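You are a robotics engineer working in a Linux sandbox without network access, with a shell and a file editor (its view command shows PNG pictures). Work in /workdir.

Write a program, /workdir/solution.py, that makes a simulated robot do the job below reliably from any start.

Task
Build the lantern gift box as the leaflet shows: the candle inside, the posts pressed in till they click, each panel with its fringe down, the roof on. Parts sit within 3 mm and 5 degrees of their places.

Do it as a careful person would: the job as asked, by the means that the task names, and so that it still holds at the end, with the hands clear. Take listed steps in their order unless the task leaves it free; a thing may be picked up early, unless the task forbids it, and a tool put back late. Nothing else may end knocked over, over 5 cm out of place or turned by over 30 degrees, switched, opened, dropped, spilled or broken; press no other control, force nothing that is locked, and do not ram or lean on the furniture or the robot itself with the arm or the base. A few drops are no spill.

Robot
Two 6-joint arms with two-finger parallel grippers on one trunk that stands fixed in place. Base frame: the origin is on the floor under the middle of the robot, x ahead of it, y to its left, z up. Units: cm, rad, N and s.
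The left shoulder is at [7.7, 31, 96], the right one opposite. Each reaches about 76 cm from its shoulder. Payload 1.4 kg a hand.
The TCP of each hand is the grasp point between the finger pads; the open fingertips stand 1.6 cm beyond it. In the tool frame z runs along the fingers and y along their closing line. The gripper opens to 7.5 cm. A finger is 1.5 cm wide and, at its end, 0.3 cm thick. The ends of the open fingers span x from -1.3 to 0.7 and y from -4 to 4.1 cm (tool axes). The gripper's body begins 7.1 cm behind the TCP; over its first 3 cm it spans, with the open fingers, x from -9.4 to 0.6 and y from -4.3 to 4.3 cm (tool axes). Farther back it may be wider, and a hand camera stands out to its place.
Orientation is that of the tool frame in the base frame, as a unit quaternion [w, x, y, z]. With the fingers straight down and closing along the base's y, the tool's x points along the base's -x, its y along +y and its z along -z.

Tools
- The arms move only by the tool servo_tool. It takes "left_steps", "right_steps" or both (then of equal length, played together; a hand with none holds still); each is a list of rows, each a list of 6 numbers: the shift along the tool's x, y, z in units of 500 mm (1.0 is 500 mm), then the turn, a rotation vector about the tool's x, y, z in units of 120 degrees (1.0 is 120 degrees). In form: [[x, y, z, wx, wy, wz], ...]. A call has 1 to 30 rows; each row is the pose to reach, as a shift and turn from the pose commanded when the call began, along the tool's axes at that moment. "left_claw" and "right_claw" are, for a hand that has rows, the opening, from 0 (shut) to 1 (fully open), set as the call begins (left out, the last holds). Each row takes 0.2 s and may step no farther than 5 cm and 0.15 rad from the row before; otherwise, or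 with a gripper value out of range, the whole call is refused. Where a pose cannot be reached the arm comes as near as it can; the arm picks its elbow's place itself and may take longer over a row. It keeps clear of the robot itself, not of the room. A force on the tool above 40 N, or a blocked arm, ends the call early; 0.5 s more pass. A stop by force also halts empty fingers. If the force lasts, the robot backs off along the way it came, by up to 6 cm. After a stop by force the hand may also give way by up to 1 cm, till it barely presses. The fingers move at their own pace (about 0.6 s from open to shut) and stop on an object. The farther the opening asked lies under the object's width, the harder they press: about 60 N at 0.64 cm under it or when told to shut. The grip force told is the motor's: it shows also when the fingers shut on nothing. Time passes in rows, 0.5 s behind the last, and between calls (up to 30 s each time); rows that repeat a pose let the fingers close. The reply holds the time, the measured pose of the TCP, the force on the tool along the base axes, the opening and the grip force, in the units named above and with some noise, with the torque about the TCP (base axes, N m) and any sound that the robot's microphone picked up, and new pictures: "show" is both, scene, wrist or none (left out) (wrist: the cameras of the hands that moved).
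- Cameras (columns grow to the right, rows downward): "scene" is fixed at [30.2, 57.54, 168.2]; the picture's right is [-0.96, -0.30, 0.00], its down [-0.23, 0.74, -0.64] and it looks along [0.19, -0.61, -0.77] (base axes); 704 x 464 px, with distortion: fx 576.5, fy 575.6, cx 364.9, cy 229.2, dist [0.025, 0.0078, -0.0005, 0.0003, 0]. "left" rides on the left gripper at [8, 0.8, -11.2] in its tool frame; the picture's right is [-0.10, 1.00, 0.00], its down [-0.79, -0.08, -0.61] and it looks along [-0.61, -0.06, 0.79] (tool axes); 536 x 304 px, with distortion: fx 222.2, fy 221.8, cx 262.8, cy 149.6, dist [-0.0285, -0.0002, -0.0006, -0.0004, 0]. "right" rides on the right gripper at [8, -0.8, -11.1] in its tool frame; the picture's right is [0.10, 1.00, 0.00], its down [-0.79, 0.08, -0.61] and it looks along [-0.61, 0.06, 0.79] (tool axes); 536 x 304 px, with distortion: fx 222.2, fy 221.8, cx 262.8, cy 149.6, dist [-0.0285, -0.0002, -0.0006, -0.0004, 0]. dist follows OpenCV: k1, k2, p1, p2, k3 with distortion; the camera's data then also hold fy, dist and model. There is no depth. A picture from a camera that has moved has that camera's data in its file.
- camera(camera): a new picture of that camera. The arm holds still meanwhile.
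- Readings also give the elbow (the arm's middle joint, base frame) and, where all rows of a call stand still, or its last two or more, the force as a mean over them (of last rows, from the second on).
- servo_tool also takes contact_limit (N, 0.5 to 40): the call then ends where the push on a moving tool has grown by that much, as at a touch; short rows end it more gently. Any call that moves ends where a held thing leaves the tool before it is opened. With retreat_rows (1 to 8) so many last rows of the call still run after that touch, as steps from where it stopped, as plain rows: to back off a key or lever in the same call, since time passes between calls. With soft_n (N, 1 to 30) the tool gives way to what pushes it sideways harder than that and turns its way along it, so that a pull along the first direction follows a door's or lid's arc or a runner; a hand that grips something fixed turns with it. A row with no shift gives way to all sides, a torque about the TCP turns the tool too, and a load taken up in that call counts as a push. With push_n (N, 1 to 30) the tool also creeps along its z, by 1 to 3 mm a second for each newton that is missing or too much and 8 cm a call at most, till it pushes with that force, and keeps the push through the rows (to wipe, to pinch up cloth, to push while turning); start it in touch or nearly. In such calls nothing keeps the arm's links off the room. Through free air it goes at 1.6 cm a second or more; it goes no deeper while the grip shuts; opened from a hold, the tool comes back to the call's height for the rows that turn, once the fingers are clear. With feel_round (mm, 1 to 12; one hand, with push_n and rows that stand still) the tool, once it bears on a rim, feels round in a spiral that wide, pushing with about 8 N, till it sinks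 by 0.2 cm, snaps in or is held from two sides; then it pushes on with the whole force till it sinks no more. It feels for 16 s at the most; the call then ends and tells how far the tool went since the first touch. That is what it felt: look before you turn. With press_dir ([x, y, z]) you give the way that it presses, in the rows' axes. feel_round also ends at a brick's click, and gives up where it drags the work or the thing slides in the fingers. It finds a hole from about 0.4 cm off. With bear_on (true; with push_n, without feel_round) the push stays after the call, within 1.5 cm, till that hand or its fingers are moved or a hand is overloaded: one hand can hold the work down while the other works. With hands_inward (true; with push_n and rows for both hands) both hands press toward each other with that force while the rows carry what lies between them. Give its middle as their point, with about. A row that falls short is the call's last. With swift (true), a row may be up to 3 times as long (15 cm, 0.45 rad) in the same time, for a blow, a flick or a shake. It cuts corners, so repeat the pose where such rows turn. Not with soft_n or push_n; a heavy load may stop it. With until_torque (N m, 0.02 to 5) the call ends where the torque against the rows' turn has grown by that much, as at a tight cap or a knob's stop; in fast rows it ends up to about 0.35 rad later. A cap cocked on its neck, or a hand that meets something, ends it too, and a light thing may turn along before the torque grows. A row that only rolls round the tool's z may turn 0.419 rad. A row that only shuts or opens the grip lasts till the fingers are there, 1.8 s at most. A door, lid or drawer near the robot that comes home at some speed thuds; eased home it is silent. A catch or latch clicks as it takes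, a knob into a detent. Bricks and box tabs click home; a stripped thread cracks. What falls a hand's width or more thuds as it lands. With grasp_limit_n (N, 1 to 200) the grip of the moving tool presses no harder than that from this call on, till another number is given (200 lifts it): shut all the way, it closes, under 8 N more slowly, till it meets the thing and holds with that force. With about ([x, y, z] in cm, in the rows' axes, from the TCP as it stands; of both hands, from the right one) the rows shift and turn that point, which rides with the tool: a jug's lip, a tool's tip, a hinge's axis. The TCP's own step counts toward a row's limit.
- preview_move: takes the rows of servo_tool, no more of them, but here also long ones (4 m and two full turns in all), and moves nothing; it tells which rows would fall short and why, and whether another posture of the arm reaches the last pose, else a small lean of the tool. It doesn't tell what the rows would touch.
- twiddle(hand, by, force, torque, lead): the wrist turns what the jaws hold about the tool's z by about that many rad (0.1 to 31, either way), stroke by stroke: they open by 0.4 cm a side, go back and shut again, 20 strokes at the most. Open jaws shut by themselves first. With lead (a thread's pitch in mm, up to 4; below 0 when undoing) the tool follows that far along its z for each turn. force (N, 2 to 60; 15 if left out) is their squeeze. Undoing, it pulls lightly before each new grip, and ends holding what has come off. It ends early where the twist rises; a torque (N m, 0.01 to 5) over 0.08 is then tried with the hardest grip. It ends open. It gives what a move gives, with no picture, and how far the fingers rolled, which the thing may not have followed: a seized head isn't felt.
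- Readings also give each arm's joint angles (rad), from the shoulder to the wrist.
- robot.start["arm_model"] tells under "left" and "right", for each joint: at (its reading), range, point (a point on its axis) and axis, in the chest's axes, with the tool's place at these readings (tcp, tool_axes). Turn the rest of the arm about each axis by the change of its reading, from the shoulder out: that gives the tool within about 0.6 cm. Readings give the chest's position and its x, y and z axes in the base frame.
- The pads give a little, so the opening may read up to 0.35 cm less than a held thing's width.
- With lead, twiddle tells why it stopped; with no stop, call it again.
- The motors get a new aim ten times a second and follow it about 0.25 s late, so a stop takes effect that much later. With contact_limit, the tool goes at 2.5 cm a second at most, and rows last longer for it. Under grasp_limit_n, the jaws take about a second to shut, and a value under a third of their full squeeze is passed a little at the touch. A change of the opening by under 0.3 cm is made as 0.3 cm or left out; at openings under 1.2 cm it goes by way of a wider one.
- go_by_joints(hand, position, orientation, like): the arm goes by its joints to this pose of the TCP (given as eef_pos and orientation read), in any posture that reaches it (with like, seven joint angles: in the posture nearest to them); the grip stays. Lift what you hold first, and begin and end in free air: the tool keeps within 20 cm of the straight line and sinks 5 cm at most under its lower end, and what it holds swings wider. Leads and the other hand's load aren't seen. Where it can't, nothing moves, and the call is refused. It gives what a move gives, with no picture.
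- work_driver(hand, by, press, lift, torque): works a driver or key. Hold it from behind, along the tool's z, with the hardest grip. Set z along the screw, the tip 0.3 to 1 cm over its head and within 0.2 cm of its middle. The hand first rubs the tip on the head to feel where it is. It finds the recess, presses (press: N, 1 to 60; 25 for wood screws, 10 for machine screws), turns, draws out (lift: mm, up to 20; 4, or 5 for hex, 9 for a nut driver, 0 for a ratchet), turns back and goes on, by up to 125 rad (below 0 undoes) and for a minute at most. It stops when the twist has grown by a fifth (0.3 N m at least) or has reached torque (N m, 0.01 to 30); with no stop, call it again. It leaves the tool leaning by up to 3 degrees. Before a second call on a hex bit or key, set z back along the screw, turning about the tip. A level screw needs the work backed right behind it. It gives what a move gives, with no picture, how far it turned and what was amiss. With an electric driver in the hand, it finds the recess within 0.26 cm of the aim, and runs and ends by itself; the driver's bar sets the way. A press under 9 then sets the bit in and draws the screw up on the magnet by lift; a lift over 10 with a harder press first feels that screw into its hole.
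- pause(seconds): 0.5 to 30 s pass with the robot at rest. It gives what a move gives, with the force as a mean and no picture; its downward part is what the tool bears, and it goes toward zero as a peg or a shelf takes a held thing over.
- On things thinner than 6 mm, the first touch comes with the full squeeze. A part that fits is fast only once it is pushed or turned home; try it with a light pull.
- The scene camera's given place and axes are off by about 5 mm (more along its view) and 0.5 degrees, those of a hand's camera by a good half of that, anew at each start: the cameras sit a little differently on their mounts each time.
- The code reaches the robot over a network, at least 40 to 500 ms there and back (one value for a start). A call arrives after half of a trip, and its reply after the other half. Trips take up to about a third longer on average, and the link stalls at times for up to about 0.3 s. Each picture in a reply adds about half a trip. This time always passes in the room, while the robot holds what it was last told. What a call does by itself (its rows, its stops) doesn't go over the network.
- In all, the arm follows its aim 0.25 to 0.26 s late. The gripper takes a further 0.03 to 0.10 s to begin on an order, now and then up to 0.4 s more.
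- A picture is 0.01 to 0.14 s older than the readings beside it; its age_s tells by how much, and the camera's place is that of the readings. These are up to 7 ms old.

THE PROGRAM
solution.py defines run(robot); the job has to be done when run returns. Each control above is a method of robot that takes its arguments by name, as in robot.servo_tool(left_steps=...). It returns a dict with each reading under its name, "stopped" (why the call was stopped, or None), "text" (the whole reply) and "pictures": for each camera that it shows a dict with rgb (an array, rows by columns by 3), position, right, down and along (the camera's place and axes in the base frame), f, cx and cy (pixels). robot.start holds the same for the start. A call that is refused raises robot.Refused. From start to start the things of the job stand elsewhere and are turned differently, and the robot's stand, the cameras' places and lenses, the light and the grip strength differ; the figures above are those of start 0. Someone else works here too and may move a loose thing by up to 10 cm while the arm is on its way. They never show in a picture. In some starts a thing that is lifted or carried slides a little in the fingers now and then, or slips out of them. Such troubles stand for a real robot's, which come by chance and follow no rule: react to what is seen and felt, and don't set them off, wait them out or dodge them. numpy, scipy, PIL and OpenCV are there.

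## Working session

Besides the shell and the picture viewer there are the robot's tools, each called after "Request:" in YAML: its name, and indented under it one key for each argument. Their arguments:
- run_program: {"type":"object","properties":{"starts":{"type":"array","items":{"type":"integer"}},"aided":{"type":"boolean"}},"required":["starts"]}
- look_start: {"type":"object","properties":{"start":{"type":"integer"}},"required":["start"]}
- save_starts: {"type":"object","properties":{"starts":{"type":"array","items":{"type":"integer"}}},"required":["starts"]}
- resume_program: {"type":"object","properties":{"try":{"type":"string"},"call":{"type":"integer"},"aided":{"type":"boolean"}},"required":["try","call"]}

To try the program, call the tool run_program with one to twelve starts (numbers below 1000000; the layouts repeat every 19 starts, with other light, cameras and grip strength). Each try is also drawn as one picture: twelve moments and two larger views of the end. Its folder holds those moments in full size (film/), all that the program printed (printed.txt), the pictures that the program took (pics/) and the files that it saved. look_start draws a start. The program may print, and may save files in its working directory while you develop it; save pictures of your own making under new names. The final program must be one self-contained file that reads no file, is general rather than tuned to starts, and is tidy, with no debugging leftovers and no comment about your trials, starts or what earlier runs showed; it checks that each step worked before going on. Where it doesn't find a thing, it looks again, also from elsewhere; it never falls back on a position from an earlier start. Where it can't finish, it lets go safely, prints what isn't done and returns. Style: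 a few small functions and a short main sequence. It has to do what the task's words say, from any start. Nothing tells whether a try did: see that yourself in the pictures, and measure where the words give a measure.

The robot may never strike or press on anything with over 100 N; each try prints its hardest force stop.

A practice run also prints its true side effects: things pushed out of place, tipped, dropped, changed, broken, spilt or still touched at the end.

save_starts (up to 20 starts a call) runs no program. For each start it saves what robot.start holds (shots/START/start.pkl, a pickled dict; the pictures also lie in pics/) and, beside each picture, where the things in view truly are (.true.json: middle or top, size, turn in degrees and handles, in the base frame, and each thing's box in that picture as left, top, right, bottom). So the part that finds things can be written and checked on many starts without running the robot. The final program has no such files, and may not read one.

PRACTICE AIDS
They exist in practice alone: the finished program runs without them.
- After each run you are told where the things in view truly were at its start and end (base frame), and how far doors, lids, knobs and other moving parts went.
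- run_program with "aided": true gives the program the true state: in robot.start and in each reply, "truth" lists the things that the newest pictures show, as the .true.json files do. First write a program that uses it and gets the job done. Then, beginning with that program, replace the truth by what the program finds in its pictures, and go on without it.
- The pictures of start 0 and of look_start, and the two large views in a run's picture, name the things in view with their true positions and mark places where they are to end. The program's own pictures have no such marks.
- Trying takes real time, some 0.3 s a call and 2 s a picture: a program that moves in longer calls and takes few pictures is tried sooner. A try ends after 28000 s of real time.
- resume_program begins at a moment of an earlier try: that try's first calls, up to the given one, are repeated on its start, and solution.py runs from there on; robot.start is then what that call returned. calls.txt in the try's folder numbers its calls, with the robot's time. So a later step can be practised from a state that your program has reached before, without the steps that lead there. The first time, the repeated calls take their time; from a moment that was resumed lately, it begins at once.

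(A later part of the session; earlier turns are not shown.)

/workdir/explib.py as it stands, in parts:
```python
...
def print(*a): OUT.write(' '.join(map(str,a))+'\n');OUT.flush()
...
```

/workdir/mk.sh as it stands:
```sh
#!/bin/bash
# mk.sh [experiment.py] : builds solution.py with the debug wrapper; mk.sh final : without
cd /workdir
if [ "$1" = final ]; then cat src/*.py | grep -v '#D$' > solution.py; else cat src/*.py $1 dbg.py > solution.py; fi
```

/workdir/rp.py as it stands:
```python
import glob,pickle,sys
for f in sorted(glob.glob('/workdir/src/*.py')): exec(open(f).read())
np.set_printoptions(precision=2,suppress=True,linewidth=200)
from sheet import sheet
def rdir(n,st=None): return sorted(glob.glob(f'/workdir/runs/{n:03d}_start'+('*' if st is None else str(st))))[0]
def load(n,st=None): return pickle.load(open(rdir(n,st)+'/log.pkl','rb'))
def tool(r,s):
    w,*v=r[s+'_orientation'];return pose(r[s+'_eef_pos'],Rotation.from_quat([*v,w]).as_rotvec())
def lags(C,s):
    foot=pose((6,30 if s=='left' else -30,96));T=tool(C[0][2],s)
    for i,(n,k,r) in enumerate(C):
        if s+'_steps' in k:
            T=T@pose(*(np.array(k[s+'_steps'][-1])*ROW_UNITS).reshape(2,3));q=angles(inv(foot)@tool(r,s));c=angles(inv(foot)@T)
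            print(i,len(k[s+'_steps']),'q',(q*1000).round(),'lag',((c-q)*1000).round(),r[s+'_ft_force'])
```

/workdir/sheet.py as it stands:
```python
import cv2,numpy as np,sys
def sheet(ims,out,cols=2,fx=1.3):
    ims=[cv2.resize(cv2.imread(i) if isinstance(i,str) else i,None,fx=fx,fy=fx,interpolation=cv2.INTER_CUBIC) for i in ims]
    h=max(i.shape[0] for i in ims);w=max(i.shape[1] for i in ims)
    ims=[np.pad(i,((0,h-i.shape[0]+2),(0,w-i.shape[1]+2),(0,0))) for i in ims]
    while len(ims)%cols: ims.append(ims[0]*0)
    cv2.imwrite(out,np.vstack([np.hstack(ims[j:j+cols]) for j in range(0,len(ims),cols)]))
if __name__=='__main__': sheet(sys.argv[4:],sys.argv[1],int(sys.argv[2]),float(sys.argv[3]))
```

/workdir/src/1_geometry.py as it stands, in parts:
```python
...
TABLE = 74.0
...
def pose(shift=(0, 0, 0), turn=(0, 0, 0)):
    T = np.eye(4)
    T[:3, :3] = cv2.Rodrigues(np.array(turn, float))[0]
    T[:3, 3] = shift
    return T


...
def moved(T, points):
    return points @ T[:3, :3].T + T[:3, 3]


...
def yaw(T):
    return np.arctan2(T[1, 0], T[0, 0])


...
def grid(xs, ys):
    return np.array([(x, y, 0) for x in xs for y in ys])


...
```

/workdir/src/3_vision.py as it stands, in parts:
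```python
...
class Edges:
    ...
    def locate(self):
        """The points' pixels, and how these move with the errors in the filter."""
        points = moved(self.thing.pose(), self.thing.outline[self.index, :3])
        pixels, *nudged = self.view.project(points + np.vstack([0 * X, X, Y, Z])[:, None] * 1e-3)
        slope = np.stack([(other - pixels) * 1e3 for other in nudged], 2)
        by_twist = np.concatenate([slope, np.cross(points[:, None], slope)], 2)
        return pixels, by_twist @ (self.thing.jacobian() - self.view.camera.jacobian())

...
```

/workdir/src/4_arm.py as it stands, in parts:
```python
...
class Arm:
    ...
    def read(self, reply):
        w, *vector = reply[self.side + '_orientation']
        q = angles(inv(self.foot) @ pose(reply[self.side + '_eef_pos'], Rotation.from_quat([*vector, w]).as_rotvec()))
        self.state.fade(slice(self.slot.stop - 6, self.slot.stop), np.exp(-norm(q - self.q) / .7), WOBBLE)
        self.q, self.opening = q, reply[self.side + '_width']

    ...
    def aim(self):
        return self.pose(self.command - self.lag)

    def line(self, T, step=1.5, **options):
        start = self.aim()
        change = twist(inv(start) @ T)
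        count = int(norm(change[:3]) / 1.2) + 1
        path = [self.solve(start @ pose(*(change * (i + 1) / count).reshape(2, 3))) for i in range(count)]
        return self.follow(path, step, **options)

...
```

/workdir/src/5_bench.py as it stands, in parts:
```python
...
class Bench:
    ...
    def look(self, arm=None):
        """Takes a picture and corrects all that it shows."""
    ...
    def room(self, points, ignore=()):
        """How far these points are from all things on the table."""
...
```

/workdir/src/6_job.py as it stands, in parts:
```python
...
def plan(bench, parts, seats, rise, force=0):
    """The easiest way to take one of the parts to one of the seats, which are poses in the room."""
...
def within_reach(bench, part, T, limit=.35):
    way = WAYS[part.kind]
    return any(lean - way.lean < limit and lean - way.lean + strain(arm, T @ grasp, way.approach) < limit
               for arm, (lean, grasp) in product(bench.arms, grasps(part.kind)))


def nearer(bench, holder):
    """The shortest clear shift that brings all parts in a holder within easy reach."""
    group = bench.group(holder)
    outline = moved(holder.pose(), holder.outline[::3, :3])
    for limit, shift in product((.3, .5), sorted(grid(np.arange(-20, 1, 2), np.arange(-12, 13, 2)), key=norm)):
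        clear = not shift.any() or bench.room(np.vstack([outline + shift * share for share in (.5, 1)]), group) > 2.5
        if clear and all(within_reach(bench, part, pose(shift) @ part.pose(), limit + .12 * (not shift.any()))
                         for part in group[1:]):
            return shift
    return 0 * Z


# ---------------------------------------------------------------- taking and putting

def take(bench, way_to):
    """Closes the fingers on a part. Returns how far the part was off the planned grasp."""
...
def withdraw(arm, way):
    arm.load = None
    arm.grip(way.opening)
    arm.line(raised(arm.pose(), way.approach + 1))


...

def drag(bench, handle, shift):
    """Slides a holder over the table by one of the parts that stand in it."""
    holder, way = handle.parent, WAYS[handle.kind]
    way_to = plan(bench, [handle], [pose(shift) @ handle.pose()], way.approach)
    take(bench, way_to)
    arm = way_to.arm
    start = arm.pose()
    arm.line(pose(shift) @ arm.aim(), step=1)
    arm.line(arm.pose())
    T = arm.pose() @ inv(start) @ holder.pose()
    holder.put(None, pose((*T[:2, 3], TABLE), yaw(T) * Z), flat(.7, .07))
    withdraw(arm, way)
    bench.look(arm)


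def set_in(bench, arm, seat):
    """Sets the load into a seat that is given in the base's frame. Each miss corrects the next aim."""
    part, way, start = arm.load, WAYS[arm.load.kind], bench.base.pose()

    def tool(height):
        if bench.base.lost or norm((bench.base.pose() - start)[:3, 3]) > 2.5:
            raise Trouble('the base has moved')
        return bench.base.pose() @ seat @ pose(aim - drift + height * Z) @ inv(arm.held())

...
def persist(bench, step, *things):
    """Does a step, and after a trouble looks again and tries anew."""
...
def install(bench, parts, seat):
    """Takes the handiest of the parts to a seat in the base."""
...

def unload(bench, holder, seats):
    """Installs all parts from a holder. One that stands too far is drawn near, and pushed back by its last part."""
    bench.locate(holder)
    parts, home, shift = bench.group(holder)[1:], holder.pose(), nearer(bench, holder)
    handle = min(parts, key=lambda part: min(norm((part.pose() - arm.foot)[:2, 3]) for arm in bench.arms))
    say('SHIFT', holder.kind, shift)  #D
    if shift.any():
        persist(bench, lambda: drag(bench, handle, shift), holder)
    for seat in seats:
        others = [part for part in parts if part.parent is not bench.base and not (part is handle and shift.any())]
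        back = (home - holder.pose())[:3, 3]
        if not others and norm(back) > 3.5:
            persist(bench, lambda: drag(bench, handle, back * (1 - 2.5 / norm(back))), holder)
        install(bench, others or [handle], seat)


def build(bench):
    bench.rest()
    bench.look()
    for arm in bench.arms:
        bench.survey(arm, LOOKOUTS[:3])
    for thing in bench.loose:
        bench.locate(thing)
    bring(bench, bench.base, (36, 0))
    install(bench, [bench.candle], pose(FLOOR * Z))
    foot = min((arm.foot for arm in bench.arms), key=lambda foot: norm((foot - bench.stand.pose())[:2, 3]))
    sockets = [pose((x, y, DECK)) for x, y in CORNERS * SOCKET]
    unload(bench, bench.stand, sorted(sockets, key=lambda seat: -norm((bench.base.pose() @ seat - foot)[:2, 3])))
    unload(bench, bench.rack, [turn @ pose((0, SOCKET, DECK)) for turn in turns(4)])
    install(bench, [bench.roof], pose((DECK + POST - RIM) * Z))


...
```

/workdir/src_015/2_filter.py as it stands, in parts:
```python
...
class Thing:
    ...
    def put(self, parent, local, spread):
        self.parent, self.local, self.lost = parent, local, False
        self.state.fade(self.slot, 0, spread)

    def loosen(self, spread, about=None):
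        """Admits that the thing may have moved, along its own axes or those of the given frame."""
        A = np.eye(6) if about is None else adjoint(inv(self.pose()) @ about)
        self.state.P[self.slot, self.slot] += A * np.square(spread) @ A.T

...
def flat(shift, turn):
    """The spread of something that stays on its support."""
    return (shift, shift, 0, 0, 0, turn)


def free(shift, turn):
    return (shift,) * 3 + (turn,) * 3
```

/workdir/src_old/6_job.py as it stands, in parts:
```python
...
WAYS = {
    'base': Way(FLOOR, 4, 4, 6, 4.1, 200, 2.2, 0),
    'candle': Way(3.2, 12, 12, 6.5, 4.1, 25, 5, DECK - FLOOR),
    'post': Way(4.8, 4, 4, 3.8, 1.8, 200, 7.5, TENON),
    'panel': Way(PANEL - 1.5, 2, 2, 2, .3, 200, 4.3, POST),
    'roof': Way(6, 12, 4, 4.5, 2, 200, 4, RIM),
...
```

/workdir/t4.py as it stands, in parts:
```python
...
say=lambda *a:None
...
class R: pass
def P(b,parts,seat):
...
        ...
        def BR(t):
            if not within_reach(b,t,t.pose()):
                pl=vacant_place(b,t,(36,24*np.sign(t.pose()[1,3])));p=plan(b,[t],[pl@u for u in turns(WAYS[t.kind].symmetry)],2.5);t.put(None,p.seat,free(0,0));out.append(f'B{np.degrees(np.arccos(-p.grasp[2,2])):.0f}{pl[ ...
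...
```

```bash
cd /workdir; cat t4.py; cat tab.py; python3 tab.py | cut -c1-200
```

```text
exec(open('rp.py').read())
import json,time,os
say=lambda *a:None
NAMES = dict(base='lantern base', stand='lantern post', rack='lantern panel', roof='lantern roof', candle='battery candle')
class R: pass
def P(b,parts,seat):
    way=WAYS[parts[0].kind];p=plan(b,parts,[b.base.pose()@seat@t for t in turns(way.symmetry)],way.sinks+1.5,max(way.presses,default=0))
    p.part.put(b.base,inv(b.base.pose())@p.seat,free(0,0));return f'{p.arm.side[0]}{np.degrees(np.arccos(-p.grasp[2,2])):.0f}'
for st in map(int,sys.argv[1:]) if sys.argv[1:] else range(19):
    r=R();r.start=pickle.load(open(f'shots/{st}/start.pkl','rb'));b=Bench(r);t0=time.time()
    T=sum([json.load(open(f))['things'] for f in glob.glob(f'shots/{st}/pics/*.true.json')],[])
    for root in b.loose:
        L={tuple(t['centre']):t for t in T if t['name']==NAMES[root.kind]}
        H=[t for t in T if t['name']=={'stand':'post stand','rack':'panel rack'}.get(root.kind)]
        if not L: print('no',root.kind);continue
        c=H[0]['centre'] if H else np.mean(list(L),0);root.put(None,pose((c[0],c[1],74),Z*np.radians(list(L.values())[0]['yaw'])),free(0,0))
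    out=[f'{st:2d}']
    try:
        place=vacant_place(b,b.base,(float(os.environ['BX']),0));p=plan(b,[b.base],[place@t for t in turns(4)],2.5);out+=[f'base {place[:2,3]} {p.arm.side[0]}{np.degrees(np.arccos(-p.grasp[2,2])):.0f}'];b.base.put(None,p.seat,free(0,0))
        def BR(t):
            if not within_reach(b,t,t.pose()):
                pl=vacant_place(b,t,(36,24*np.sign(t.pose()[1,3])));p=plan(b,[t],[pl@u for u in turns(WAYS[t.kind].symmetry)],2.5);t.put(None,p.seat,free(0,0));out.append(f'B{np.degrees(np.arccos(-p.grasp[2,2])):.0f}{pl[:2,3].astype(int)}')
        if not b.candle.lost: BR(b.candle);out+=['ca',P(b,[b.candle],pose(FLOOR*Z))]
        foot = min((arm.foot for arm in b.arms), key=lambda foot: norm((foot - b.stand.pose())[:2, 3]))
        sockets = sorted([pose((x, y, DECK)) for x, y in CORNERS * SOCKET],key=lambda seat: -norm((b.base.pose() @ seat - foot)[:2, 3]))
        for holder,seats in((b.stand,sockets),(b.rack,[turn @ pose((0, SOCKET, DECK)) for turn in turns(4)])):
            parts,home,shift=b.group(holder)[1:],holder.pose(),nearer(b,holder);out+=['|',holder.kind[:2],str(shift[:2].astype(int))]
            handle=min(parts, key=lambda part: min(norm((part.pose() - arm.foot)[:2, 3]) for arm in b.arms))
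            def D(s): p=plan(b,[handle],[pose(s)@handle.pose()],WAYS[handle.kind].approach);holder.put(None,pose(s)@holder.pose(),free(0,0));out.append(f'D{np.degrees(np.arccos(-p.grasp[2,2])):.0f}')
            if shift.any(): D(shift)
            for seat in seats:
                others = [part for part in parts if part.parent is not b.base and not (part is handle and shift.any())]
                back = (home - holder.pose())[:3, 3]
                if not others and norm(back)>3.5: D(back*(1-2.5/norm(back)))
                out.append(P(b,others or [handle],seat))
        BR(b.roof);out+=['| ro',P(b,[b.roof],pose((DECK + POST - RIM) * Z))]
    except Trouble as x: out.append('FAIL '+str(x))
    print(*out,'%.0fs'%(time.time()-t0))
import json,pickle,numpy as np
for i in range(19):
    T={}
    for c in ('scene','left','right'):
        for t in json.load(open(f'shots/{i}/pics/000_{c}.true.json'))['things']:
            T[(t['name'],tuple(t['centre']))]=t
    d=pickle.load(open(f'shots/{i}/start.pkl','rb'))
    print('==',i,'cam',d['pictures']['scene']['position'],d['pictures']['scene']['f'],'L',d['left_eef_pos'],'R',d['right_eef_pos'],'chest',d['chest position'], d['pictures']['left']['f'],d['pictures']['left']['rgb'].shape)
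    s=''
    for n in ('lantern base','battery candle','panel rack','lantern roof'):
        for k,t in T.items():
            if k[0]==n: s+=f" {n.split()[1]} {t['centre']} y{t['yaw']} {t['size']};"
    print(s)
    P=[t for k,t in T.items() if k[0]=='lantern post']
    print('  posts',np.mean([t['centre'] for t in P],0).round(1),[t['yaw'] for t in P],P[0]['size'],' panels',[(t['yaw'],t['tilt']) for k,t in T.items() if k[0]=='lantern panel'], set(k[0] for k in T)-{'lantern base','battery candle','panel rack','lantern roof','lantern post','lantern panel'})
== 0 cam [ 30.2   57.54 168.2 ] 576.5 L [27.34, 44.82, 96.12] R [24.9, -47.88, 100.25] chest [0.01, -0.01, 96.0] 222.2 (304, 536, 3)
 base [44.3, 1.0, 75.2] y-176.0 [13.6, 13.6, 2.4]; candle [67.0, 26.8, 76.8] y-160.0 [4.1, 4.1, 5.6]; rack [50.8, 20.8, 75.2] y-121.0 [10.0, 13.9, 2.4]; roof [55.3, -38.9, 77.5] y16.0 [14.0, 14.0, 7.1
  posts [ 50.3 -16.1  80.5] [-98.0, -98.0, -98.0, -98.0] [1.8, 1.8, 11.4]  panels [(-121.0, 0), (-121.0, 0), (-121.0, 0), (-121.0, 0)] {'yellow gift soap'}
== 1 cam [  2.43  59.28 200.33] 571.8 L [27.36, 44.78, 96.15] R [24.87, -47.74, 96.21] chest [0.01, -0.01, 96.01] 222.2 (304, 536, 3)
 base [47.3, 4.0, 75.2] y-139.0 [13.6, 13.6, 2.4]; candle [33.2, 13.7, 76.8] y5.0 [4.1, 4.1, 5.6]; rack [54.2, 23.6, 75.2] y-111.0 [10.0, 13.9, 2.4]; roof [48.3, -41.7, 77.5] y-37.0 [14.0, 14.0, 7.1];
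  posts [ 49.7 -19.5  80.5] [-113.0, -113.0, -113.0, -113.0] [1.8, 1.8, 11.4]  panels [(-111.0, 0), (-111.0, 0), (-111.0, 0), (-111.0, 0)] {'post stand', 'yellow gift soap', 'red gift tray right inner
== 2 cam [ 23.14  46.37 168.2 ] 621.4 L [29.33, 41.39, 96.14] R [33.03, -21.71, 96.29] chest [0.01, 0.02, 96.01] 222.2 (304, 536, 3)
 base [52.3, -7.2, 75.2] y-86.0 [13.6, 13.6, 2.4]; candle [43.7, 11.1, 76.8] y-104.0 [4.1, 4.1, 5.6]; roof [55.7, -43.5, 77.5] y-15.0 [14.0, 14.0, 7.1];
  posts [ 42.2 -25.7  80.5] [-73.0, -73.0, -73.0, -73.0] [1.8, 1.8, 11.4]  panels [(-79.0, 0), (-79.0, 0), (-79.0, 0), (-79.0, 0)] {'red gift tray right wall top', 'red gift tray right front ear', 'po
== 3 cam [ 30.64  -8.09 187.64] 407.5 L [26.55, 45.52, 96.28] R [25.45, -46.95, 98.13] chest [-0.01, -0.0, 95.99] 222.2 (304, 536, 3)
 base [48.5, 5.6, 75.2] y-27.0 [13.6, 13.6, 2.4]; candle [46.8, 43.7, 76.8] y23.0 [4.1, 4.1, 5.6]; rack [59.7, 24.9, 75.2] y-109.0 [10.0, 13.9, 2.4]; roof [57.0, -40.3, 77.5] y70.0 [14.0, 14.0, 7.1];
  posts [ 52.2 -18.2  80.5] [-76.0, -76.0, -76.0, -76.0] [1.8, 1.8, 11.4]  panels [(-109.0, 0), (-109.0, 0), (-109.0, 0), (-109.0, 0)] {'post stand', 'yellow gift soap'}
== 4 cam [ 30.34 -53.42 168.74] 505.6 L [25.88, 46.73, 96.21] R [26.42, -45.95, 96.16] chest [-0.0, 0.02, 95.99] 222.2 (304, 536, 3)
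 base [53.3, 7.0, 75.2] y-91.0 [13.6, 13.6, 2.4]; candle [45.0, 33.2, 76.8] y-163.0 [4.1, 4.1, 5.6]; rack [41.0, 22.9, 75.2] y-80.0 [10.0, 13.9, 2.4]; roof [54.3, -31.2, 77.5] y-178.0 [14.0, 14.0, 7.1
  posts [50.2 -9.5 80.5] [-115.0, -115.0, -115.0, -115.0] [1.8, 1.8, 11.4]  panels [(-80.0, 0), (-80.0, 0), (-80.0, 0), (-80.0, 0)] {'yellow gift soap'}
== 5 cam [ 30.54   5.27 181.71] 478.4 L [17.68, 53.39, 96.31] R [27.26, 1.24, 96.22] chest [0.01, 0.01, 95.99] 222.2 (304, 536, 3)
 base [62.2, 24.2, 75.2] y-20.0 [13.6, 13.6, 2.4]; candle [61.4, 47.9, 76.8] y-128.0 [4.1, 4.1, 5.6]; rack [43.7, 41.9, 75.2] y-108.0 [10.0, 13.9, 2.4]; roof [48.1, -13.7, 77.5] y-105.0 [14.0, 14.0, 7
  posts [37.6 15.6 80.5] [-93.0, -93.0, -93.0, -93.0] [1.8, 1.8, 11.4]  panels [(-108.0, 0), (-108.0, 0), (-108.0, 0), (-108.0, 0)] {'post stand'}
== 6 cam [ 23.23  15.59 179.09] 338.5 L [26.6, 45.66, 96.23] R [29.65, -15.2, 102.19] chest [0.0, -0.01, 96.01] 222.2 (304, 536, 3)
 base [45.1, 3.5, 75.2] y140.0 [13.6, 13.6, 2.4]; candle [48.6, 32.2, 76.8] y41.0 [4.1, 4.1, 5.6]; rack [47.5, 20.2, 75.2] y-87.0 [10.0, 13.9, 2.4]; roof [43.9, -30.1, 77.5] y76.0 [14.0, 14.0, 7.1];
  posts [ 49.6 -14.4  80.5] [-83.0, -83.0, -83.0, -83.0] [1.8, 1.8, 11.4]  panels [(-87.0, 0), (-87.0, 0), (-87.0, 0), (-87.0, 0)] {'post stand', 'yellow gift soap', 'red gift tray right inner wall'}
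== 7 cam [ 19.09  87.16 177.84] 628.0 L [32.52, 22.39, 99.45] R [28.46, -42.53, 95.96] chest [-0.0, -0.01, 96.01] 222.2 (304, 536, 3)
 base [36.3, 10.5, 75.2] y78.0 [13.6, 13.6, 2.4]; candle [56.8, 19.4, 76.8] y104.0 [4.1, 4.1, 5.6]; rack [43.7, 26.2, 75.2] y-82.0 [10.0, 13.9, 2.4]; roof [46.0, -20.6, 77.5] y124.0 [14.0, 14.0, 7.1];
  posts [52.4 -0.2 80.5] [-70.0, -70.0, -70.0, -70.0] [1.8, 1.8, 11.4]  panels [(-82.0, 0), (-82.0, 0), (-82.0, 0), (-82.0, 0)] {'post stand'}
== 8 cam [ 25.53  70.76 155.27] 466.5 L [26.97, 45.38, 96.15] R [25.41, -47.51, 96.2] chest [0.01, -0.01, 95.99] 222.2 (304, 536, 3)
 base [44.2, 1.3, 75.2] y-114.0 [13.6, 13.6, 2.4]; candle [51.0, 45.1, 76.8] y46.0 [4.1, 4.1, 5.6]; rack [46.3, 20.2, 75.2] y-125.0 [10.0, 13.9, 2.4]; roof [45.3, -32.1, 77.5] y0.0 [14.0, 14.0, 7.1];
  posts [ 53.4 -15.2  80.5] [-87.0, -87.0, -87.0, -87.0] [1.8, 1.8, 11.4]  panels [(-125.0, 0), (-125.0, 0), (-125.0, 0), (-125.0, 0)] {'yellow gift soap', 'red gift tray right inner wall'}
== 9 cam [ 12.64 -63.37 159.31] 449.3 L [27.65, 44.37, 96.27] R [24.75, -48.51, 96.24] chest [-0.02, -0.0, 96.0] 222.2 (304, 536, 3)
 base [63.8, 5.4, 75.2] y-92.0 [13.6, 13.6, 2.4]; candle [52.0, -4.0, 76.8] y85.0 [4.1, 4.1, 5.6]; rack [44.3, 16.6, 75.2] y-102.0 [10.0, 13.9, 2.4]; roof [57.1, -39.7, 77.5] y73.0 [14.0, 14.0, 7.1];
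  posts [ 51.8 -19.8  80.5] [-104.0, -104.0, -104.0, -104.0] [1.8, 1.8, 11.4]  panels [(-102.0, 0), (-102.0, 0), (-102.0, 0), (-102.0, 0)] {'red gift tray right wall top', 'red gift tray right front e
== 10 cam [ 25.31  59.38 167.35] 456.2 L [25.14, 48.02, 96.2] R [27.37, -45.08, 99.56] chest [-0.01, -0.0, 96.01] 222.2 (304, 536, 3)
 base [52.0, 9.5, 75.2] y33.0 [13.6, 13.6, 2.4]; candle [51.0, 46.1, 76.8] y-34.0 [4.1, 4.1, 5.6]; rack [49.3, 27.8, 75.2] y-105.0 [10.0, 13.9, 2.4]; roof [60.2, -33.5, 77.5] y65.0 [14.0, 14.0, 7.1];
  posts [50.4 -9.  80.5] [-76.0, -76.0, -76.0, -76.0] [1.8, 1.8, 11.4]  panels [(-105.0, 0), (-105.0, 0), (-105.0, 0), (-105.0, 0)] {'yellow gift soap'}
== 11 cam [ 23.09  16.07 183.78] 486.7 L [26.7, 45.76, 96.12] R [30.07, -14.22, 96.32] chest [-0.0, 0.0, 96.0] 222.2 (304, 536, 3)
 base [54.2, 4.1, 75.2] y-51.0 [13.6, 13.6, 2.4]; candle [47.8, 47.0, 76.8] y62.0 [4.1, 4.1, 5.6]; rack [45.4, 23.4, 75.2] y-68.0 [10.0, 13.9, 2.4]; roof [57.5, -36.6, 77.5] y99.0 [14.0, 14.0, 7.1];
  posts [ 52.  -13.7  80.5] [-98.0, -98.0, -98.0, -98.0] [1.8, 1.8, 11.4]  panels [(-68.0, 0), (-68.0, 0), (-68.0, 0), (-68.0, 0)] {'post stand', 'yellow gift soap', 'red gift tray right inner wall'}
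== 12 cam [ 25.12 -57.76 147.98] 628.0 L [27.49, 44.63, 96.13] R [28.76, -16.99, 99.57] chest [0.0, 0.01, 96.02] 222.2 (304, 536, 3)
 base [46.7, -5.0, 75.2] y-5.0 [13.6, 13.6, 2.4]; candle [61.0, 18.4, 76.8] y91.0 [4.1, 4.1, 5.6]; rack [45.9, 15.7, 75.2] y-77.0 [10.0, 13.9, 2.4]; roof [65.5, -4.8, 77.5] y5.0 [14.0, 14.0, 7.1];
  posts [ 55.4 -21.9  80.5] [-117.0, -117.0, -117.0, -117.0] [1.8, 1.8, 11.4]  panels [(-77.0, 0), (-77.0, 0), (-77.0, 0), (-77.0, 0)] {'red gift tray right front ear', 'post stand', 'yellow gift soap
== 13 cam [  6.02 134.6  192.24] 628.0 L [25.1, 47.71, 100.74] R [31.41, -11.15, 96.32] chest [-0.0, -0.01, 96.01] 222.2 (304, 536, 3)
 base [41.6, 4.3, 75.2] y178.0 [13.6, 13.6, 2.4]; candle [58.7, 30.3, 76.8] y28.0 [4.1, 4.1, 5.6]; rack [45.4, 24.6, 75.2] y-118.0 [10.0, 13.9, 2.4]; roof [41.9, -30.4, 77.5] y146.0 [14.0, 14.0, 7.1];
  posts [66.1 -2.7 80.5] [-94.0, -94.0, -94.0, -94.0] [1.8, 1.8, 11.4]  panels [(-118.0, 0), (-118.0, 0), (-118.0, 0), (-118.0, 0)] {'post stand', 'yellow gift soap'}
== 14 cam [ 27.72  80.05 197.45] 628.0 L [24.64, 48.41, 96.24] R [27.43, -44.21, 100.62] chest [-0.0, 0.0, 96.01] 222.2 (304, 536, 3)
 base [52.0, 9.1, 75.2] y-173.0 [13.6, 13.6, 2.4]; candle [68.2, 34.4, 76.8] y-138.0 [4.1, 4.1, 5.6]; rack [52.3, 29.1, 75.2] y-118.0 [10.0, 13.9, 2.4]; roof [52.6, -26.3, 77.5] y-46.0 [14.0, 14.0, 7.
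  posts [53.5 -8.9 80.5] [-80.0, -80.0, -80.0, -80.0] [1.8, 1.8, 11.4]  panels [(-118.0, 0), (-118.0, 0), (-118.0, 0), (-118.0, 0)] {'yellow gift soap'}
== 15 cam [ 39.15  67.57 160.08] 496.1 L [24.82, 47.86, 101.05] R [27.44, -44.55, 96.26] chest [-0.01, -0.01, 96.0] 222.2 (304, 536, 3)
 base [51.7, 7.8, 75.2] y112.0 [13.6, 13.6, 2.4]; candle [54.2, 41.5, 76.8] y-39.0 [4.1, 4.1, 5.6]; rack [45.1, 26.0, 75.2] y-75.0 [10.0, 13.9, 2.4]; roof [34.4, -23.1, 77.5] y-25.0 [14.0, 14.0, 7.1];
  posts [56.5 -9.3 80.5] [-63.0, -63.0, -63.0, -63.0] [1.8, 1.8, 11.4]  panels [(-75.0, 0), (-75.0, 0), (-75.0, 0), (-75.0, 0)] {'yellow gift soap'}
== 16 cam [ 20.06  45.5  169.08] 505.8 L [28.1, 43.29, 96.3] R [33.64, -20.57, 96.29] chest [-0.0, 0.0, 96.02] 222.2 (304, 536, 3)
 base [48.8, -3.4, 75.2] y-25.0 [13.6, 13.6, 2.4]; candle [50.1, 33.9, 76.8] y-12.0 [4.1, 4.1, 5.6]; rack [57.0, 16.7, 75.2] y-104.0 [10.0, 13.9, 2.4]; roof [50.6, -39.0, 77.5] y-29.0 [14.0, 14.0, 7.1
  posts [ 51.1 -19.4  80.5] [-92.0, -92.0, -92.0, -92.0] [1.8, 1.8, 11.4]  panels [(-104.0, 0), (-104.0, 0), (-104.0, 0), (-104.0, 0)] {'red gift tray right wall top', 'post stand', 'yellow gift soap'
== 17 cam [ 18.03  90.97 177.04] 628.0 L [27.69, 43.92, 96.08] R [28.38, -17.55, 101.56] chest [-0.0, -0.01, 96.01] 222.2 (304, 536, 3)
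 base [52.6, 0.9, 75.2] y176.0 [13.6, 13.6, 2.4]; candle [37.4, 26.8, 76.8] y-2.0 [4.1, 4.1, 5.6]; rack [57.2, 18.0, 75.2] y-69.0 [10.0, 13.9, 2.4]; roof [41.0, -38.8, 77.5] y-151.0 [14.0, 14.0, 7.1];
  posts [ 47.8 -17.8  80.5] [-103.0, -103.0, -103.0, -103.0] [1.8, 1.8, 11.4]  panels [(-69.0, 0), (-69.0, 0), (-69.0, 0), (-69.0, 0)] {'red gift tray right wall top', 'post stand', 'yellow gift soap'
== 18 cam [ -8.58  59.84 190.74] 592.5 L [29.06, 41.96, 96.05] R [22.62, -50.37, 96.33] chest [-0.01, 0.0, 96.03] 222.2 (304, 536, 3)
 base [68.0, -7.3, 75.2] y-85.0 [13.6, 13.6, 2.4]; candle [51.5, -11.9, 76.8] y79.0 [4.1, 4.1, 5.6]; rack [51.1, 12.4, 75.2] y-74.0 [10.0, 13.9, 2.4]; roof [60.1, -44.7, 77.5] y-171.0 [14.0, 14.0, 7.1
  posts [ 49.3 -24.4  80.5] [-59.0, -59.0, -59.0, -59.0] [1.8, 1.8, 11.4]  panels [(-74.0, 0), (-74.0, 0), (-74.0, 0), (-74.0, 0)] {'red gift tray right front ear', 'post stand', 'yellow gift soap', '
```

```bash
cd /workdir && time BX=36 python3 t4.py 2>&1 | cut -c1-250
```

```text
 0 base [36.  0.] r10 B45[36 24] ca l10 | st [0 0] r15 r15 r15 r20 | ra [-2  0] D10 l15 l15 l15 l10 | ro r15 5s
 1 base [36.  -1.5] l10 ca l10 | st [0 0] r15 r15 r15 r15 | ra [-4  0] D10 l20 l20 l15 D10 l10 | ro r10 5s
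 2 base [34.5 -3. ] r10 ca l10 | st [0 0] r15 r15 r15 r15 | ra [-10   0] D15 l20 l10 l20 D10 l25 | ro r15 5s
 3 base [36.  0.] l10 ca l10 | st [0 0] r15 r15 r20 r20 | ra [-10   0] D10 l10 l10 l20 D10 l15 | ro r20 4s
 4 base [34.5  0. ] l15 ca l10 | st [0 0] r15 r15 r15 r25 | ra [0 0] l15 l10 l10 l15 | ro r10 4s
 5 base [34.5  0. ] l25 B35[36 27] ca l10 | st [0 0] l15 l15 l15 l15 | ra [0 0] l15 l10 l10 l15 | ro r10 5s
 6 base [36.  0.] l10 ca l10 | st [0 0] r15 r15 r15 r15 | ra [0 0] l10 l15 l15 l10 | ro r10 4s
 7 base [34.5  1.5] r10 ca l20 | st [0 0] r20 r25 r35 r40 | ra [0 0] l10 l10 l10 l10 | ro r10 4s
 8 base [36.  0.] l10 ca l10 | st [0 0] r15 r20 r15 r25 | ra [0 0] l15 l10 l10 l15 | ro r10 4s
 9 base [36.  0.] l50 ca r20 | st [0 0] r15 r15 r20 r15 | ra [0 0] l15 l15 l10 l10 | ro r20 4s
10 base [33.  0.] l10 ca l10 | st [0 0] r15 r15 r20 r25 | ra [0 0] l10 l10 l15 l15 | ro r25 4s
11 base [36.  0.] l15 ca l10 | st [0 0] r15 r15 r20 r25 | ra [0 0] l15 l10 l10 l15 | ro r20 4s
12 base [36.  -1.5] r10 B35[36 24] ca l10 | st [0 0] r15 r20 r20 r30 | ra [0 0] l10 l10 l20 l20 B50[ 36 -24] | ro r10 5s
13 base [36.  0.] l10 ca l20 | st [-14  -6] D50 r20 r25 r25 D40 r40 | ra [0 0] l15 l15 l10 l10 | ro r10 6s
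14 base [36.  0.] l10 B45[36 24] ca l10 | st [0 0] r20 r15 r25 r30 | ra [-2  0] D10 l15 l15 l15 l10 | ro r10 4s
15 base [36.  0.] l10 ca l10 | st [0 0] r20 r20 r35 r35 | ra [0 0] l10 l15 l15 l10 | ro r10 4s
16 base [36.  0.] r10 ca l10 | st [0 0] r15 r15 r15 r15 | ra [-8  4] D10 l10 l10 l15 D10 l15 | ro r10 4s
17 base [36.  0.] l20 ca l10 | st [0 0] r15 r15 r15 r15 | ra [-8  0] D10 l15 l15 l15 D10 l10 | ro r10 4s
18 base [34.5  0. ] r55 ca r10 | st [0 0] r15 r15 r15 r15 | ra [-2  4] D10 l10 l10 l20 D10 l15 B30[ 33 -31] | ro r10 4s
real	1m23.356s
user	1m23.099s
sys	0m0.088s
```

```bash
cd /workdir && cat > ev.py <<'E'
# ev.py RUN [start]: outside events (things moved by others, slides in the fingers), from the truth in the log
exec(open('rp.py').read())
def things(r):
    T=r.get('truth') or []
    return T.get('things',[]) if isinstance(T,dict) else T
for d in sorted(glob.glob(f'runs/{int(sys.argv[1]):03d}_start'+(sys.argv[2] if sys.argv[2:] else '*'))):
    try: C=pickle.load(open(d+'/log.pkl','rb'))[0]
    except Exception as e: print(d,'no log');continue
    last={};out=[];near={};rel=None
    for i,(n,k,r) in enumerate(C):
        if 'left_eef_pos' not in r: continue
        H={s:tool(r,s) for s in('left','right')}
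        for name in last: near[name]=min([near[name]]+[norm(h[:3,3]-last[name][1]) for h in H.values()])
        for t in things(r):
            c=np.array(t['centre'])
            if t['name'] in('lantern base','battery candle','panel rack','post stand','lantern roof'):
                if t['name'] in last and norm(c-last[t['name']][1])>1.2 and near[t['name']]>(9.5 if t['name'] in('panel rack','post stand') else 6.5) and abs(c[2]-last[t['name']][1][2])<.3:
                    out.append(f"MOVED {t['name']} {last[t['name']][0]}-{i} {last[t['name']][1][:2]}->{c[:2]} yaw {last[t['name']][2]}->{t['yaw']}")
                last[t['name']]=(i,c,t['yaw']);near[t['name']]=min(norm(h[:3,3]-c) for h in H.values())
        now=None
        for s in H:
            if r[s+'_grip_force']>10:
                L=[(norm(np.array(t['centre'])-H[s][:3,3]),t) for t in things(r) if t['name'] in('lantern post','lantern panel','battery candle','lantern roof')]
                if L:
                    dist,t=min(L,key=lambda a:a[0])
                    if dist<6: now=(s,t['name'],moved(inv(H[s]),np.array(t['centre'])),t['tilt'],i)
        if now and rel and now[:2]==rel[:2] and norm(now[2]-rel[2])>.6: out.append(f"slide? {now[1][8:]} {rel[4]}-{i} {now[2]-rel[2]} tilt {rel[3]}->{now[3]}")
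        rel=now
        if r.get('heard','') and 'thud' in r['heard']: out.append(f'thud {i}')
        if r['stopped'] and 'left the tool' in r['stopped']: out.append(f'LEFT {i}')
    print(d[5:],*out,sep='\n    ')
E
for r in 15 16 18; do python3 ev.py $r; done 2>&1 | cut -c1-150
```

```text
015_start19
015_start22
    slide? candle 47-48 [ 0.47  1.2  -0.07] tilt 1->3
    slide? post 72-73 [ 1.58 -0.29 -0.53] tilt 1->1
    slide? post 95-96 [ 1.7  -1.21 -0.59] tilt 1->0
    slide? post 737-738 [-3.49 -1.05  1.09] tilt 2->2
015_start28
    slide? post 102-103 [-1.04  0.25  0.32] tilt 1->0
    slide? post 230-231 [-0.85  0.03  0.27] tilt 2->1
    slide? panel 309-310 [-0.13 -0.22  0.59] tilt 0->1
015_start32
    slide? panel 282-283 [ 0.57 -0.05 -0.48] tilt 9->21
    slide? panel 301-302 [ 0.5   0.06 -0.6 ] tilt 14->27
    slide? panel 318-319 [ 0.52  0.17 -1.55] tilt 20->50
    slide? panel 329-330 [-0.73 -0.11 -1.23] tilt 53->57
    slide? panel 331-332 [ 0.48 -0.04  0.49] tilt 60->61
    slide? panel 352-353 [-0.53  0.18 -1.33] tilt 91->105
    slide? panel 354-355 [ 0.12 -0.2   0.59] tilt 105->108
    slide? panel 368-369 [-0.24  0.15 -0.8 ] tilt 111->119
    slide? panel 564-565 [-0.22 -0.14  0.77] tilt 141->138
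016_start20
    MOVED lantern base 20-21 [54.   3.3]->[57.   2.9] yaw -136.0->-136.0
    MOVED panel rack 168-169 [54.2 23.6]->[51.5 23.8] yaw -111.0->-110.0
    slide? panel 235-236 [ 0.1  -0.74 -0.  ] tilt 0->1
016_start31
016_start38
    slide? post 88-89 [-0.54  0.45  0.33] tilt 1->0
    slide? post 111-112 [-0.69  0.62  0.35] tilt 0->1
    slide? post 141-142 [ 0.26  0.6  -0.  ] tilt 0->1
    slide? post 175-176 [-1.5   0.01  0.5 ] tilt 1->0
    slide? roof 291-292 [-0.94  1.18  0.55] tilt 1->2
016_start47
018_start59
    slide? post 73-74 [ 0.51 -0.49  0.03] tilt 1->0
    slide? post 95-96 [-0.13 -0.59  0.25] tilt 0->0
    slide? post 115-116 [ 0.68 -0.63  0.14] tilt 1->0
    slide? post 138-139 [ 0.65 -0.59  0.24] tilt 1->0
    MOVED panel rack 164-165 [57.5 12.5]->[48.9 12.3] yaw -79.0->-79.0
    slide? panel 181-182 [ 0.4  -0.54  0.1 ] tilt 1->1
    slide? panel 203-204 [-0.12 -0.21  0.92] tilt 1->0
    slide? panel 273-274 [ 0.39 -0.43  0.25] tilt 1->1
    slide? roof 343-344 [ 0.28 -1.01  0.18] tilt 3->1
018_start62
    slide? candle 67-68 [0.34 0.24 0.69] tilt 1->2
    slide? panel 245-246 [0.07 0.14 1.26] tilt 1->2
018_start64
    slide? post 81-82 [ 1.22  0.63 -0.57] tilt 1->1
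    slide? post 104-105 [ 1.48  0.57 -0.52] tilt 1->1
    slide? post 124-125 [ 0.78  0.79 -0.69] tilt 0->1
    slide? post 150-151 [ 0.72  0.78 -0.91] tilt 1->1
    slide? panel 199-200 [ 0.14 -0.59  0.21] tilt 1->0
    slide? roof 281-282 [ 1.11 -0.24  0.07] tilt 1->1
018_start66
    slide? post 87-88 [ 0.61  0.55 -0.09] tilt 1->0
    slide? post 108-109 [ 0.3   0.59 -0.06] tilt 1->1
    slide? post 130-131 [-0.87  0.03  0.39] tilt 1->0
    slide? post 153-154 [-0.85 -0.1   0.29] tilt 1->0
    slide? roof 269-270 [0.26 1.15 0.06] tilt 1->2
018_start69
    slide? candle 47-48 [-0.13  0.11 -0.62] tilt 1->1
    slide? panel 208-209 [-0.29 -0.52  0.14] tilt 1->0
    slide? panel 261-262 [-0.37 -0.32  0.46] tilt 0->1
018_start70
018_start72
    slide? candle 47-48 [0.36 0.65 0.09] tilt 0->0
    slide? panel 173-174 [0.04 0.82 0.  ] tilt 1->1
    slide? panel 196-197 [ 0.71 -0.07  0.05] tilt 0->1
    slide? panel 224-225 [0.1  0.98 0.28] tilt 1->1
018_start75
    slide? candle 48-49 [ 0.62 -0.68  0.09] tilt 0->1
    slide? post 79-80 [ 1.1  -0.25 -0.19] tilt 1->0
    slide? post 102-103 [ 1.42 -0.8  -0.27] tilt 1->1
    slide? post 123-124 [-0.54 -1.02  0.14] tilt 1->1
    slide? post 147-148 [ 1.22 -0.64 -0.23] tilt 2->1
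```

```bash
cd /workdir && python3 - <<'E'
import re
s=open('ev.py').read()
a=s.index("        now=None");b=s.index("        if r.get('heard'")
s=s[:a]+s[b:]
s=s.replace("    print(d[5:]","""    prev=np.zeros(6)
    for l in open(d+'/out.txt'):
        if 'took' in l: prev=np.zeros(6);kind=l.split()[1]
        if ' held [' in l:
            h=np.array(l.split('held [')[1].strip(' ]\\n').split(),float)
            if abs(h-prev)[:3].max()>.25 or abs(h-prev)[3:].max()>2: out.append(f'slide {kind} {l.split()[1]} {h-prev}')
            prev=h
    print(d[5:]""")
open('ev.py','w').write(s)
E
for r in 16 18; do python3 ev.py $r; done 2>&1 | cut -c1-150; sed -n '/PLAN 193/,/PLAN 263/p' runs/018_start59/out.txt | grep -v "trials\|settle" | cut -c1-150 | head -60
```

```text
016_start20
    MOVED lantern base 20-21 [54.   3.3]->[57.   2.9] yaw -136.0->-136.0
    MOVED panel rack 168-169 [54.2 23.6]->[51.5 23.8] yaw -111.0->-110.0
    slide post 86 [-0.21  0.   -0.52 -0.02 -0.24 -0.04]
016_start31
016_start38
    slide roof 291 [-0.04 -0.01 -0.    1.24 -1.37  2.6 ]
016_start47
018_start59
    MOVED panel rack 164-165 [57.5 12.5]->[48.9 12.3] yaw -79.0->-79.0
    slide panel 205 [ 0.23  0.    0.58 -0.15 -0.49  0.  ]
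    slide panel 313 [ 0.21  0.    0.48  0.02 -1.42  0.02]
    slide roof 343 [-0.29 -0.01  0.09  0.24 -0.29  0.09]
018_start62
    slide candle 51 [ 0.28  0.03  0.23  0.16 -2.08 -0.12]
    slide candle 69 [ 0.13  0.02  0.35 -0.02 -1.21 -0.12]
    slide panel 247 [ 0.26  0.01  0.71 -0.01 -2.62 -0.16]
018_start64
    slide roof 281 [ 0.11 -0.03 -0.02  0.7  -0.64  3.93]
018_start66
    slide base 29 [ 0.02 -0.   -0.    0.22 -3.18  0.28]
018_start69
    slide candle 70 [ 0.06  0.02  0.    0.44 -2.7  -0.15]
    slide roof 304 [ 0.03  0.04 -0.   -1.71 -1.43 -4.41]
018_start70
    slide roof 309 [-0.    0.01  0.   -0.63 -0.33 -2.52]
018_start72
    slide candle 56 [-0.17 -0.01  0.11  0.1  -2.46  0.04]
018_start75
    slide base 27 [ 0.01  0.   -0.01 -0.09 -3.14 -0.2 ]
PLAN 193 t423 panel left 0.18 lean 15 [49.35 12.81] [28.57 -2.98]
  look 196 l ba0.83 ra0.99
  look 198 l ba0.79 ra0.96
  look 200 l ba0.76 ra0.95
  took panel 0.20 [-0.07  0.   -0.21 -0.03 -0.23  0.17]
  look 203 l ba0.81 st1.00 ra0.95 pa0.94 held [-0.02 -0.   -0.01  0.05 -0.47 -0.21]
  look 205 l ba0.89 st1.00 ro0.90 pa0.79 held [ 0.21  0.    0.57 -0.1  -0.96 -0.21]
  look 208 l ba0.93 st1.00 ro0.84 pa0.84 held [ 0.28 -0.    0.64 -0.09  0.54 -0.02]
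  look 210 l ba0.93 st0.99 ro0.87 pa0.77 held [ 0.29 -0.    0.61 -0.08  0.48 -0.02]
  hover [ 0.01 -0.08 10.66  0.02  0.19 -0.08] aim [0. 0.] drift [0. 0.]
  down [-0.08 -0.03  9.44 -0.46  0.28  0.45]
  look 212 l ba0.92 st1.00 ro0.93 pa0.85 held [ 0.31 -0.    0.59 -0.06  0.43  0.02]
  end [-0.11 -0.05  9.5  -0.58  0.34  0.54]
  look 215 l ba0.90 st1.00 ro0.86 pa0.86 held [ 0.34 -0.    0.58 -0.1   0.9   0.11]
  look 217 l ba0.90 st1.00 ro0.85 pa0.76 held [ 0.34 -0.    0.57 -0.1   0.81  0.11]
  hover [-0.03  0.07 10.63 -0.26  0.05  0.17] aim [0. 0.] drift [-0.05 -0.02]
  down [-0.1  -0.08  9.45 -0.39  0.71  0.33]
  look 219 l ba0.94 st0.99 ro0.95 pa0.83 held [ 0.35 -0.    0.56 -0.09  0.72  0.13]
  end [-0.12 -0.02  9.48 -0.37  0.81  0.13]
  look 224 l ba0.90 st0.99 ro0.84 pa0.73 held [ 0.37 -0.    0.54 -0.12  0.81  0.14]
  hover [ 0.1   0.03 10.6  -0.17 -0.02 -0.27] aim [-0.06  0.05] drift [-0.11 -0.06]
  down [-0.13 -0.01  9.43 -0.65  0.88  0.25]
  look 226 l ba0.94 st1.00 ro0.92 pa0.85 held [ 0.36 -0.    0.53 -0.11  0.68  0.17]
  end [-0.2   0.01  9.48 -0.75  1.14  0.27]
  look 229 l ba0.93 st1.00 ro0.83 pa0.78 held [ 0.4  -0.    0.53 -0.15  1.2   0.26]
  hover [ 0.27 -0.   10.62  0.07 -0.38 -0.05] aim [ 0.01 -0.11] drift [-0.16 -0.1 ]
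  down [ 0.1  -0.03  9.44 -0.67  0.82 -0.15]
  look 231 l ba0.95 st1.00 ro0.92 pa0.89 held [ 0.41  0.    0.5  -0.16  1.15  0.28]
  end [ 0.11 -0.03  9.48 -0.64  0.86 -0.06]
  look 234 l ba0.92 st1.00 ro0.85 pa0.74 held [ 0.42  0.    0.49 -0.15  1.1   0.27]
  look 236 l ba0.89 st0.99 ro0.89 pa0.67 held [ 0.42  0.    0.48 -0.15  1.08  0.26]
  look 238 l ba0.91 st1.00 ro0.81 pa0.76 held [ 0.42  0.    0.47 -0.15  1.05  0.25]
  hover [ 0.26  0.11 10.52  0.39 -0.23 -0.12] aim [0.08 0.1 ] drift [-0.1  -0.06]
  down [-0.04  0.09  9.52 -0.5   0.57  0.38]
  look 240 l ba0.92 st1.00 ro0.93 pa0.84 held [ 0.42  0.    0.46 -0.18  0.95  0.25]
  end [ 0.    0.01  9.54 -0.59  0.62  0.47]
  look 245 l ba0.90 st1.00 ro0.86 pa0.73 held [ 0.42  0.01  0.44 -0.16  0.92  0.24]
  look 247 l ba0.92 st0.99 ro0.88 pa0.70 held [ 0.42  0.01  0.43 -0.16  0.84  0.21]
  look 250 l ba0.93 st0.99 ro0.87 pa0.71 held [ 0.41  0.01  0.41 -0.14  0.6   0.16]
  hover [-0.02 -0.02 10.66 -0.01  0.28  0.41] aim [-0.15 -0.03] drift [-0.17 -0.06]
  down [-0.25  0.    9.57 -0.39  1.07 -0.13]
  look 252 l ba0.95 st0.98 ro0.91 pa0.79 held [ 0.43  0.01  0.39 -0.12  0.66  0.19]
  end [-0.19 -0.03  9.6  -0.44  0.98  0.04]
  look 257 l ba0.92 st0.99 ro0.84 pa0.75 held [ 0.38  0.01  0.36 -0.1  -0.21  0.04]
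  hover [ 0.3   0.02 10.63 -0.01  0.59  0.09] aim [ 0.14 -0.09] drift [-0.23 -0.05]
  down [ 0.43 -0.1   8.31  0.05 -0.07  0.32]
  look 260 l ba0.92 st1.00 ro0.84 held [ 0.38  0.01  0.36 -0.1  -0.2   0.05]
  end [ 0.22 -0.06  0.19 -0.34  0.07  0.13]
  look 263 l ba0.92 st0.98 ro0.96
  left at [-0.   -0.01  0.    0.08 -0.   -0.05] 1.00
PLAN 263 t557 panel left 0.45 lean 30 [52.89 13.58] [33.16 -7.51]
```

```bash
cd /workdir && cp -r src src_018 && python3 - <<'E'
s=open('src/6_job.py').read()
a=s.index("def nearer(");b=s.index("# ---------------------------------------------------------------- taking and putting")
s=s[:a]+'''def nearer(bench, holder):
    """The shortest clear shift that brings all parts in a holder within reach. A panel only pulls across its slot."""
    group, T, steps = bench.group(holder), holder.pose(), np.arange(-20, 21, 2)
    shifts = grid(steps if holder is bench.stand else [0], steps) @ T[:3, :3].T
    outline = moved(T, holder.outline[::3, :3])
    for limit, shift in product((.3, .5, .8), sorted(shifts[shifts[:, 0] <= 0], key=norm)):
        clear = not shift.any() or bench.room(np.vstack([outline + shift * share for share in (.5, 1)]), group) > 2
        if clear and all(within_reach(bench, part, pose(shift) @ part.pose(), limit + .2 * (not shift.any()))
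                         for part in group[1:]):
            return shift
    return 0 * Z


'''+s[b:]
a=s.index("def drag(");b=s.index("def set_in(")
s=s[:a]+'''def drag(bench, handle, shift):
    """Slides a holder over the table by one of the parts that stand in it. Returns how far it went."""
    holder, way = handle.parent, WAYS[handle.kind]
    way_to = plan(bench, [handle], [pose(shift) @ handle.pose()], way.approach)
    take(bench, way_to)
    arm = way_to.arm
    start, home = arm.pose(), holder.pose()
    arm.line(pose(shift) @ arm.aim(), step=1)
    arm.line(arm.pose())
    T = arm.pose() @ inv(start) @ home
    holder.put(None, pose((*T[:2, 3], TABLE), yaw(T) * Z), flat(.7, .07))
    handle.loosen((.2 * (holder is bench.rack), 0, 0, 0, 0, 0))
    withdraw(arm, way)
    bench.look(arm)
    bench.locate(holder)
    return (holder.pose() - home)[:3, 3]


'''+s[b:]
a=s.index("def unload(");b=s.index("def build(")
s=s[:a]+'''def unload(bench, holder, seats):
    """Installs all parts from a holder. One that stands too far is drawn near, and pushed back by its last part."""
    drawn = 0 * Z
    for seat in seats:
        bench.locate(holder)
        handle, *others = sorted(bench.group(holder)[1:], key=lambda part: part.pose()[0, 3])
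        shift = nearer(bench, holder) if others else -drawn * (norm(drawn) > 3.5) * (1 - 2 / max(norm(drawn), 2))
        if shift.any():
            say('SHIFT', holder.kind, shift)  #D
            drawn = drawn + persist(bench, lambda: drag(bench, handle, shift), holder)
        install(bench, others if others and drawn.any() else [handle] + others, seat)


'''+s[b:]
open('src/6_job.py','w').write(s)
s=open('t4.py').read()
a=s.index("            parts,home,shift=");b=s.index("        BR(b.roof)")
s=s[:a]+'''            out+=['|',holder.kind[:2]];drawn=0*Z
            for seat in seats:
                handle, *others = sorted(b.group(holder)[1:], key=lambda part: part.pose()[0, 3])
                shift = nearer(b, holder) if others else -drawn * (norm(drawn) > 3.5) * (1 - 2 / max(norm(drawn), 2))
                if shift.any():
                    p=plan(b,[handle],[pose(shift)@handle.pose()],WAYS[handle.kind].approach);holder.put(None,pose(shift)@holder.pose(),free(0,0));out.append(f'D{shift[:2].round().astype(int)}{np.degrees(np.arccos(-p.grasp[2,2])):.0f}');drawn=drawn+shift
                out.append(P(b,others if others and drawn.any() else [handle]+others,seat))
'''+s[b:]
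open('t4.py','w').write(s)
E
BX=36 python3 t4.py 0 1 2 3 7 12 13 14 15 16 17 18 2>&1 | cut -c1-200
```

```text
 0 base [36.  0.] r10 B45[36 24] ca l10 | st r15 r15 r15 r20 | ra l15 l15 l10 l20 | ro r15 5s
 1 base [36.  -1.5] l10 ca l10 | st r15 r15 r15 r15 | ra D[-4  1]10 l20 l20 l15 D[ 2 -1]10 l10 | ro r10 4s
 2 base [34.5 -3. ] r10 ca l10 | st r15 r15 r15 r15 | ra D[-8 -2]15 l20 l15 l30 D[6 1]10 l25 | ro r15 4s
 3 base [36.  0.] l10 ca l10 | st r15 r15 r20 r20 | ra D[-9  3]10 l10 l10 l20 D[ 8 -3]10 l15 | ro r20 3s
 7 base [34.5  1.5] r10 ca l20 | st r20 r25 r35 r40 | ra l10 l10 l10 l10 | ro r10 4s
12 base [36.  -1.5] r10 B35[36 24] ca l10 | st r15 r20 r20 r30 | ra l10 l10 l20 l20 B50[ 36 -24] | ro r10 5s
13 base [36.  0.] l10 ca l20 | st D[-14  -5]50 r20 r25 r30 D[12  4]40 r40 | ra l15 l15 l10 l10 | ro r10 6s
14 base [36.  0.] l10 B45[36 24] ca l10 | st r20 r15 r25 r30 | ra l15 l15 l10 l30 | ro r10 4s
15 base [36.  0.] l10 ca l10 | st r20 r20 r35 r35 | ra l10 l15 l15 l10 | ro r10 4s
16 base [36.  0.] r10 ca l10 | st r15 r15 r15 r15 | ra D[-10   2]10 l10 l10 l15 D[ 8 -2]10 l15 | ro r10 4s
17 base [36.  0.] l20 ca l10 | st r15 r15 r15 r15 | ra D[-7 -3]10 l15 l15 l20 D[6 2]10 l10 | ro r10 4s
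18 base [34.5  0. ] r55 ca r10 | st r15 r15 r15 r15 | ra l10 l10 l20 l30 B30[ 33 -31] | ro r10 5s
```

```bash
cd /workdir && ./mk.sh && python3 -c "import solution" && rm -f out.txt
```

```text
(no output)
```

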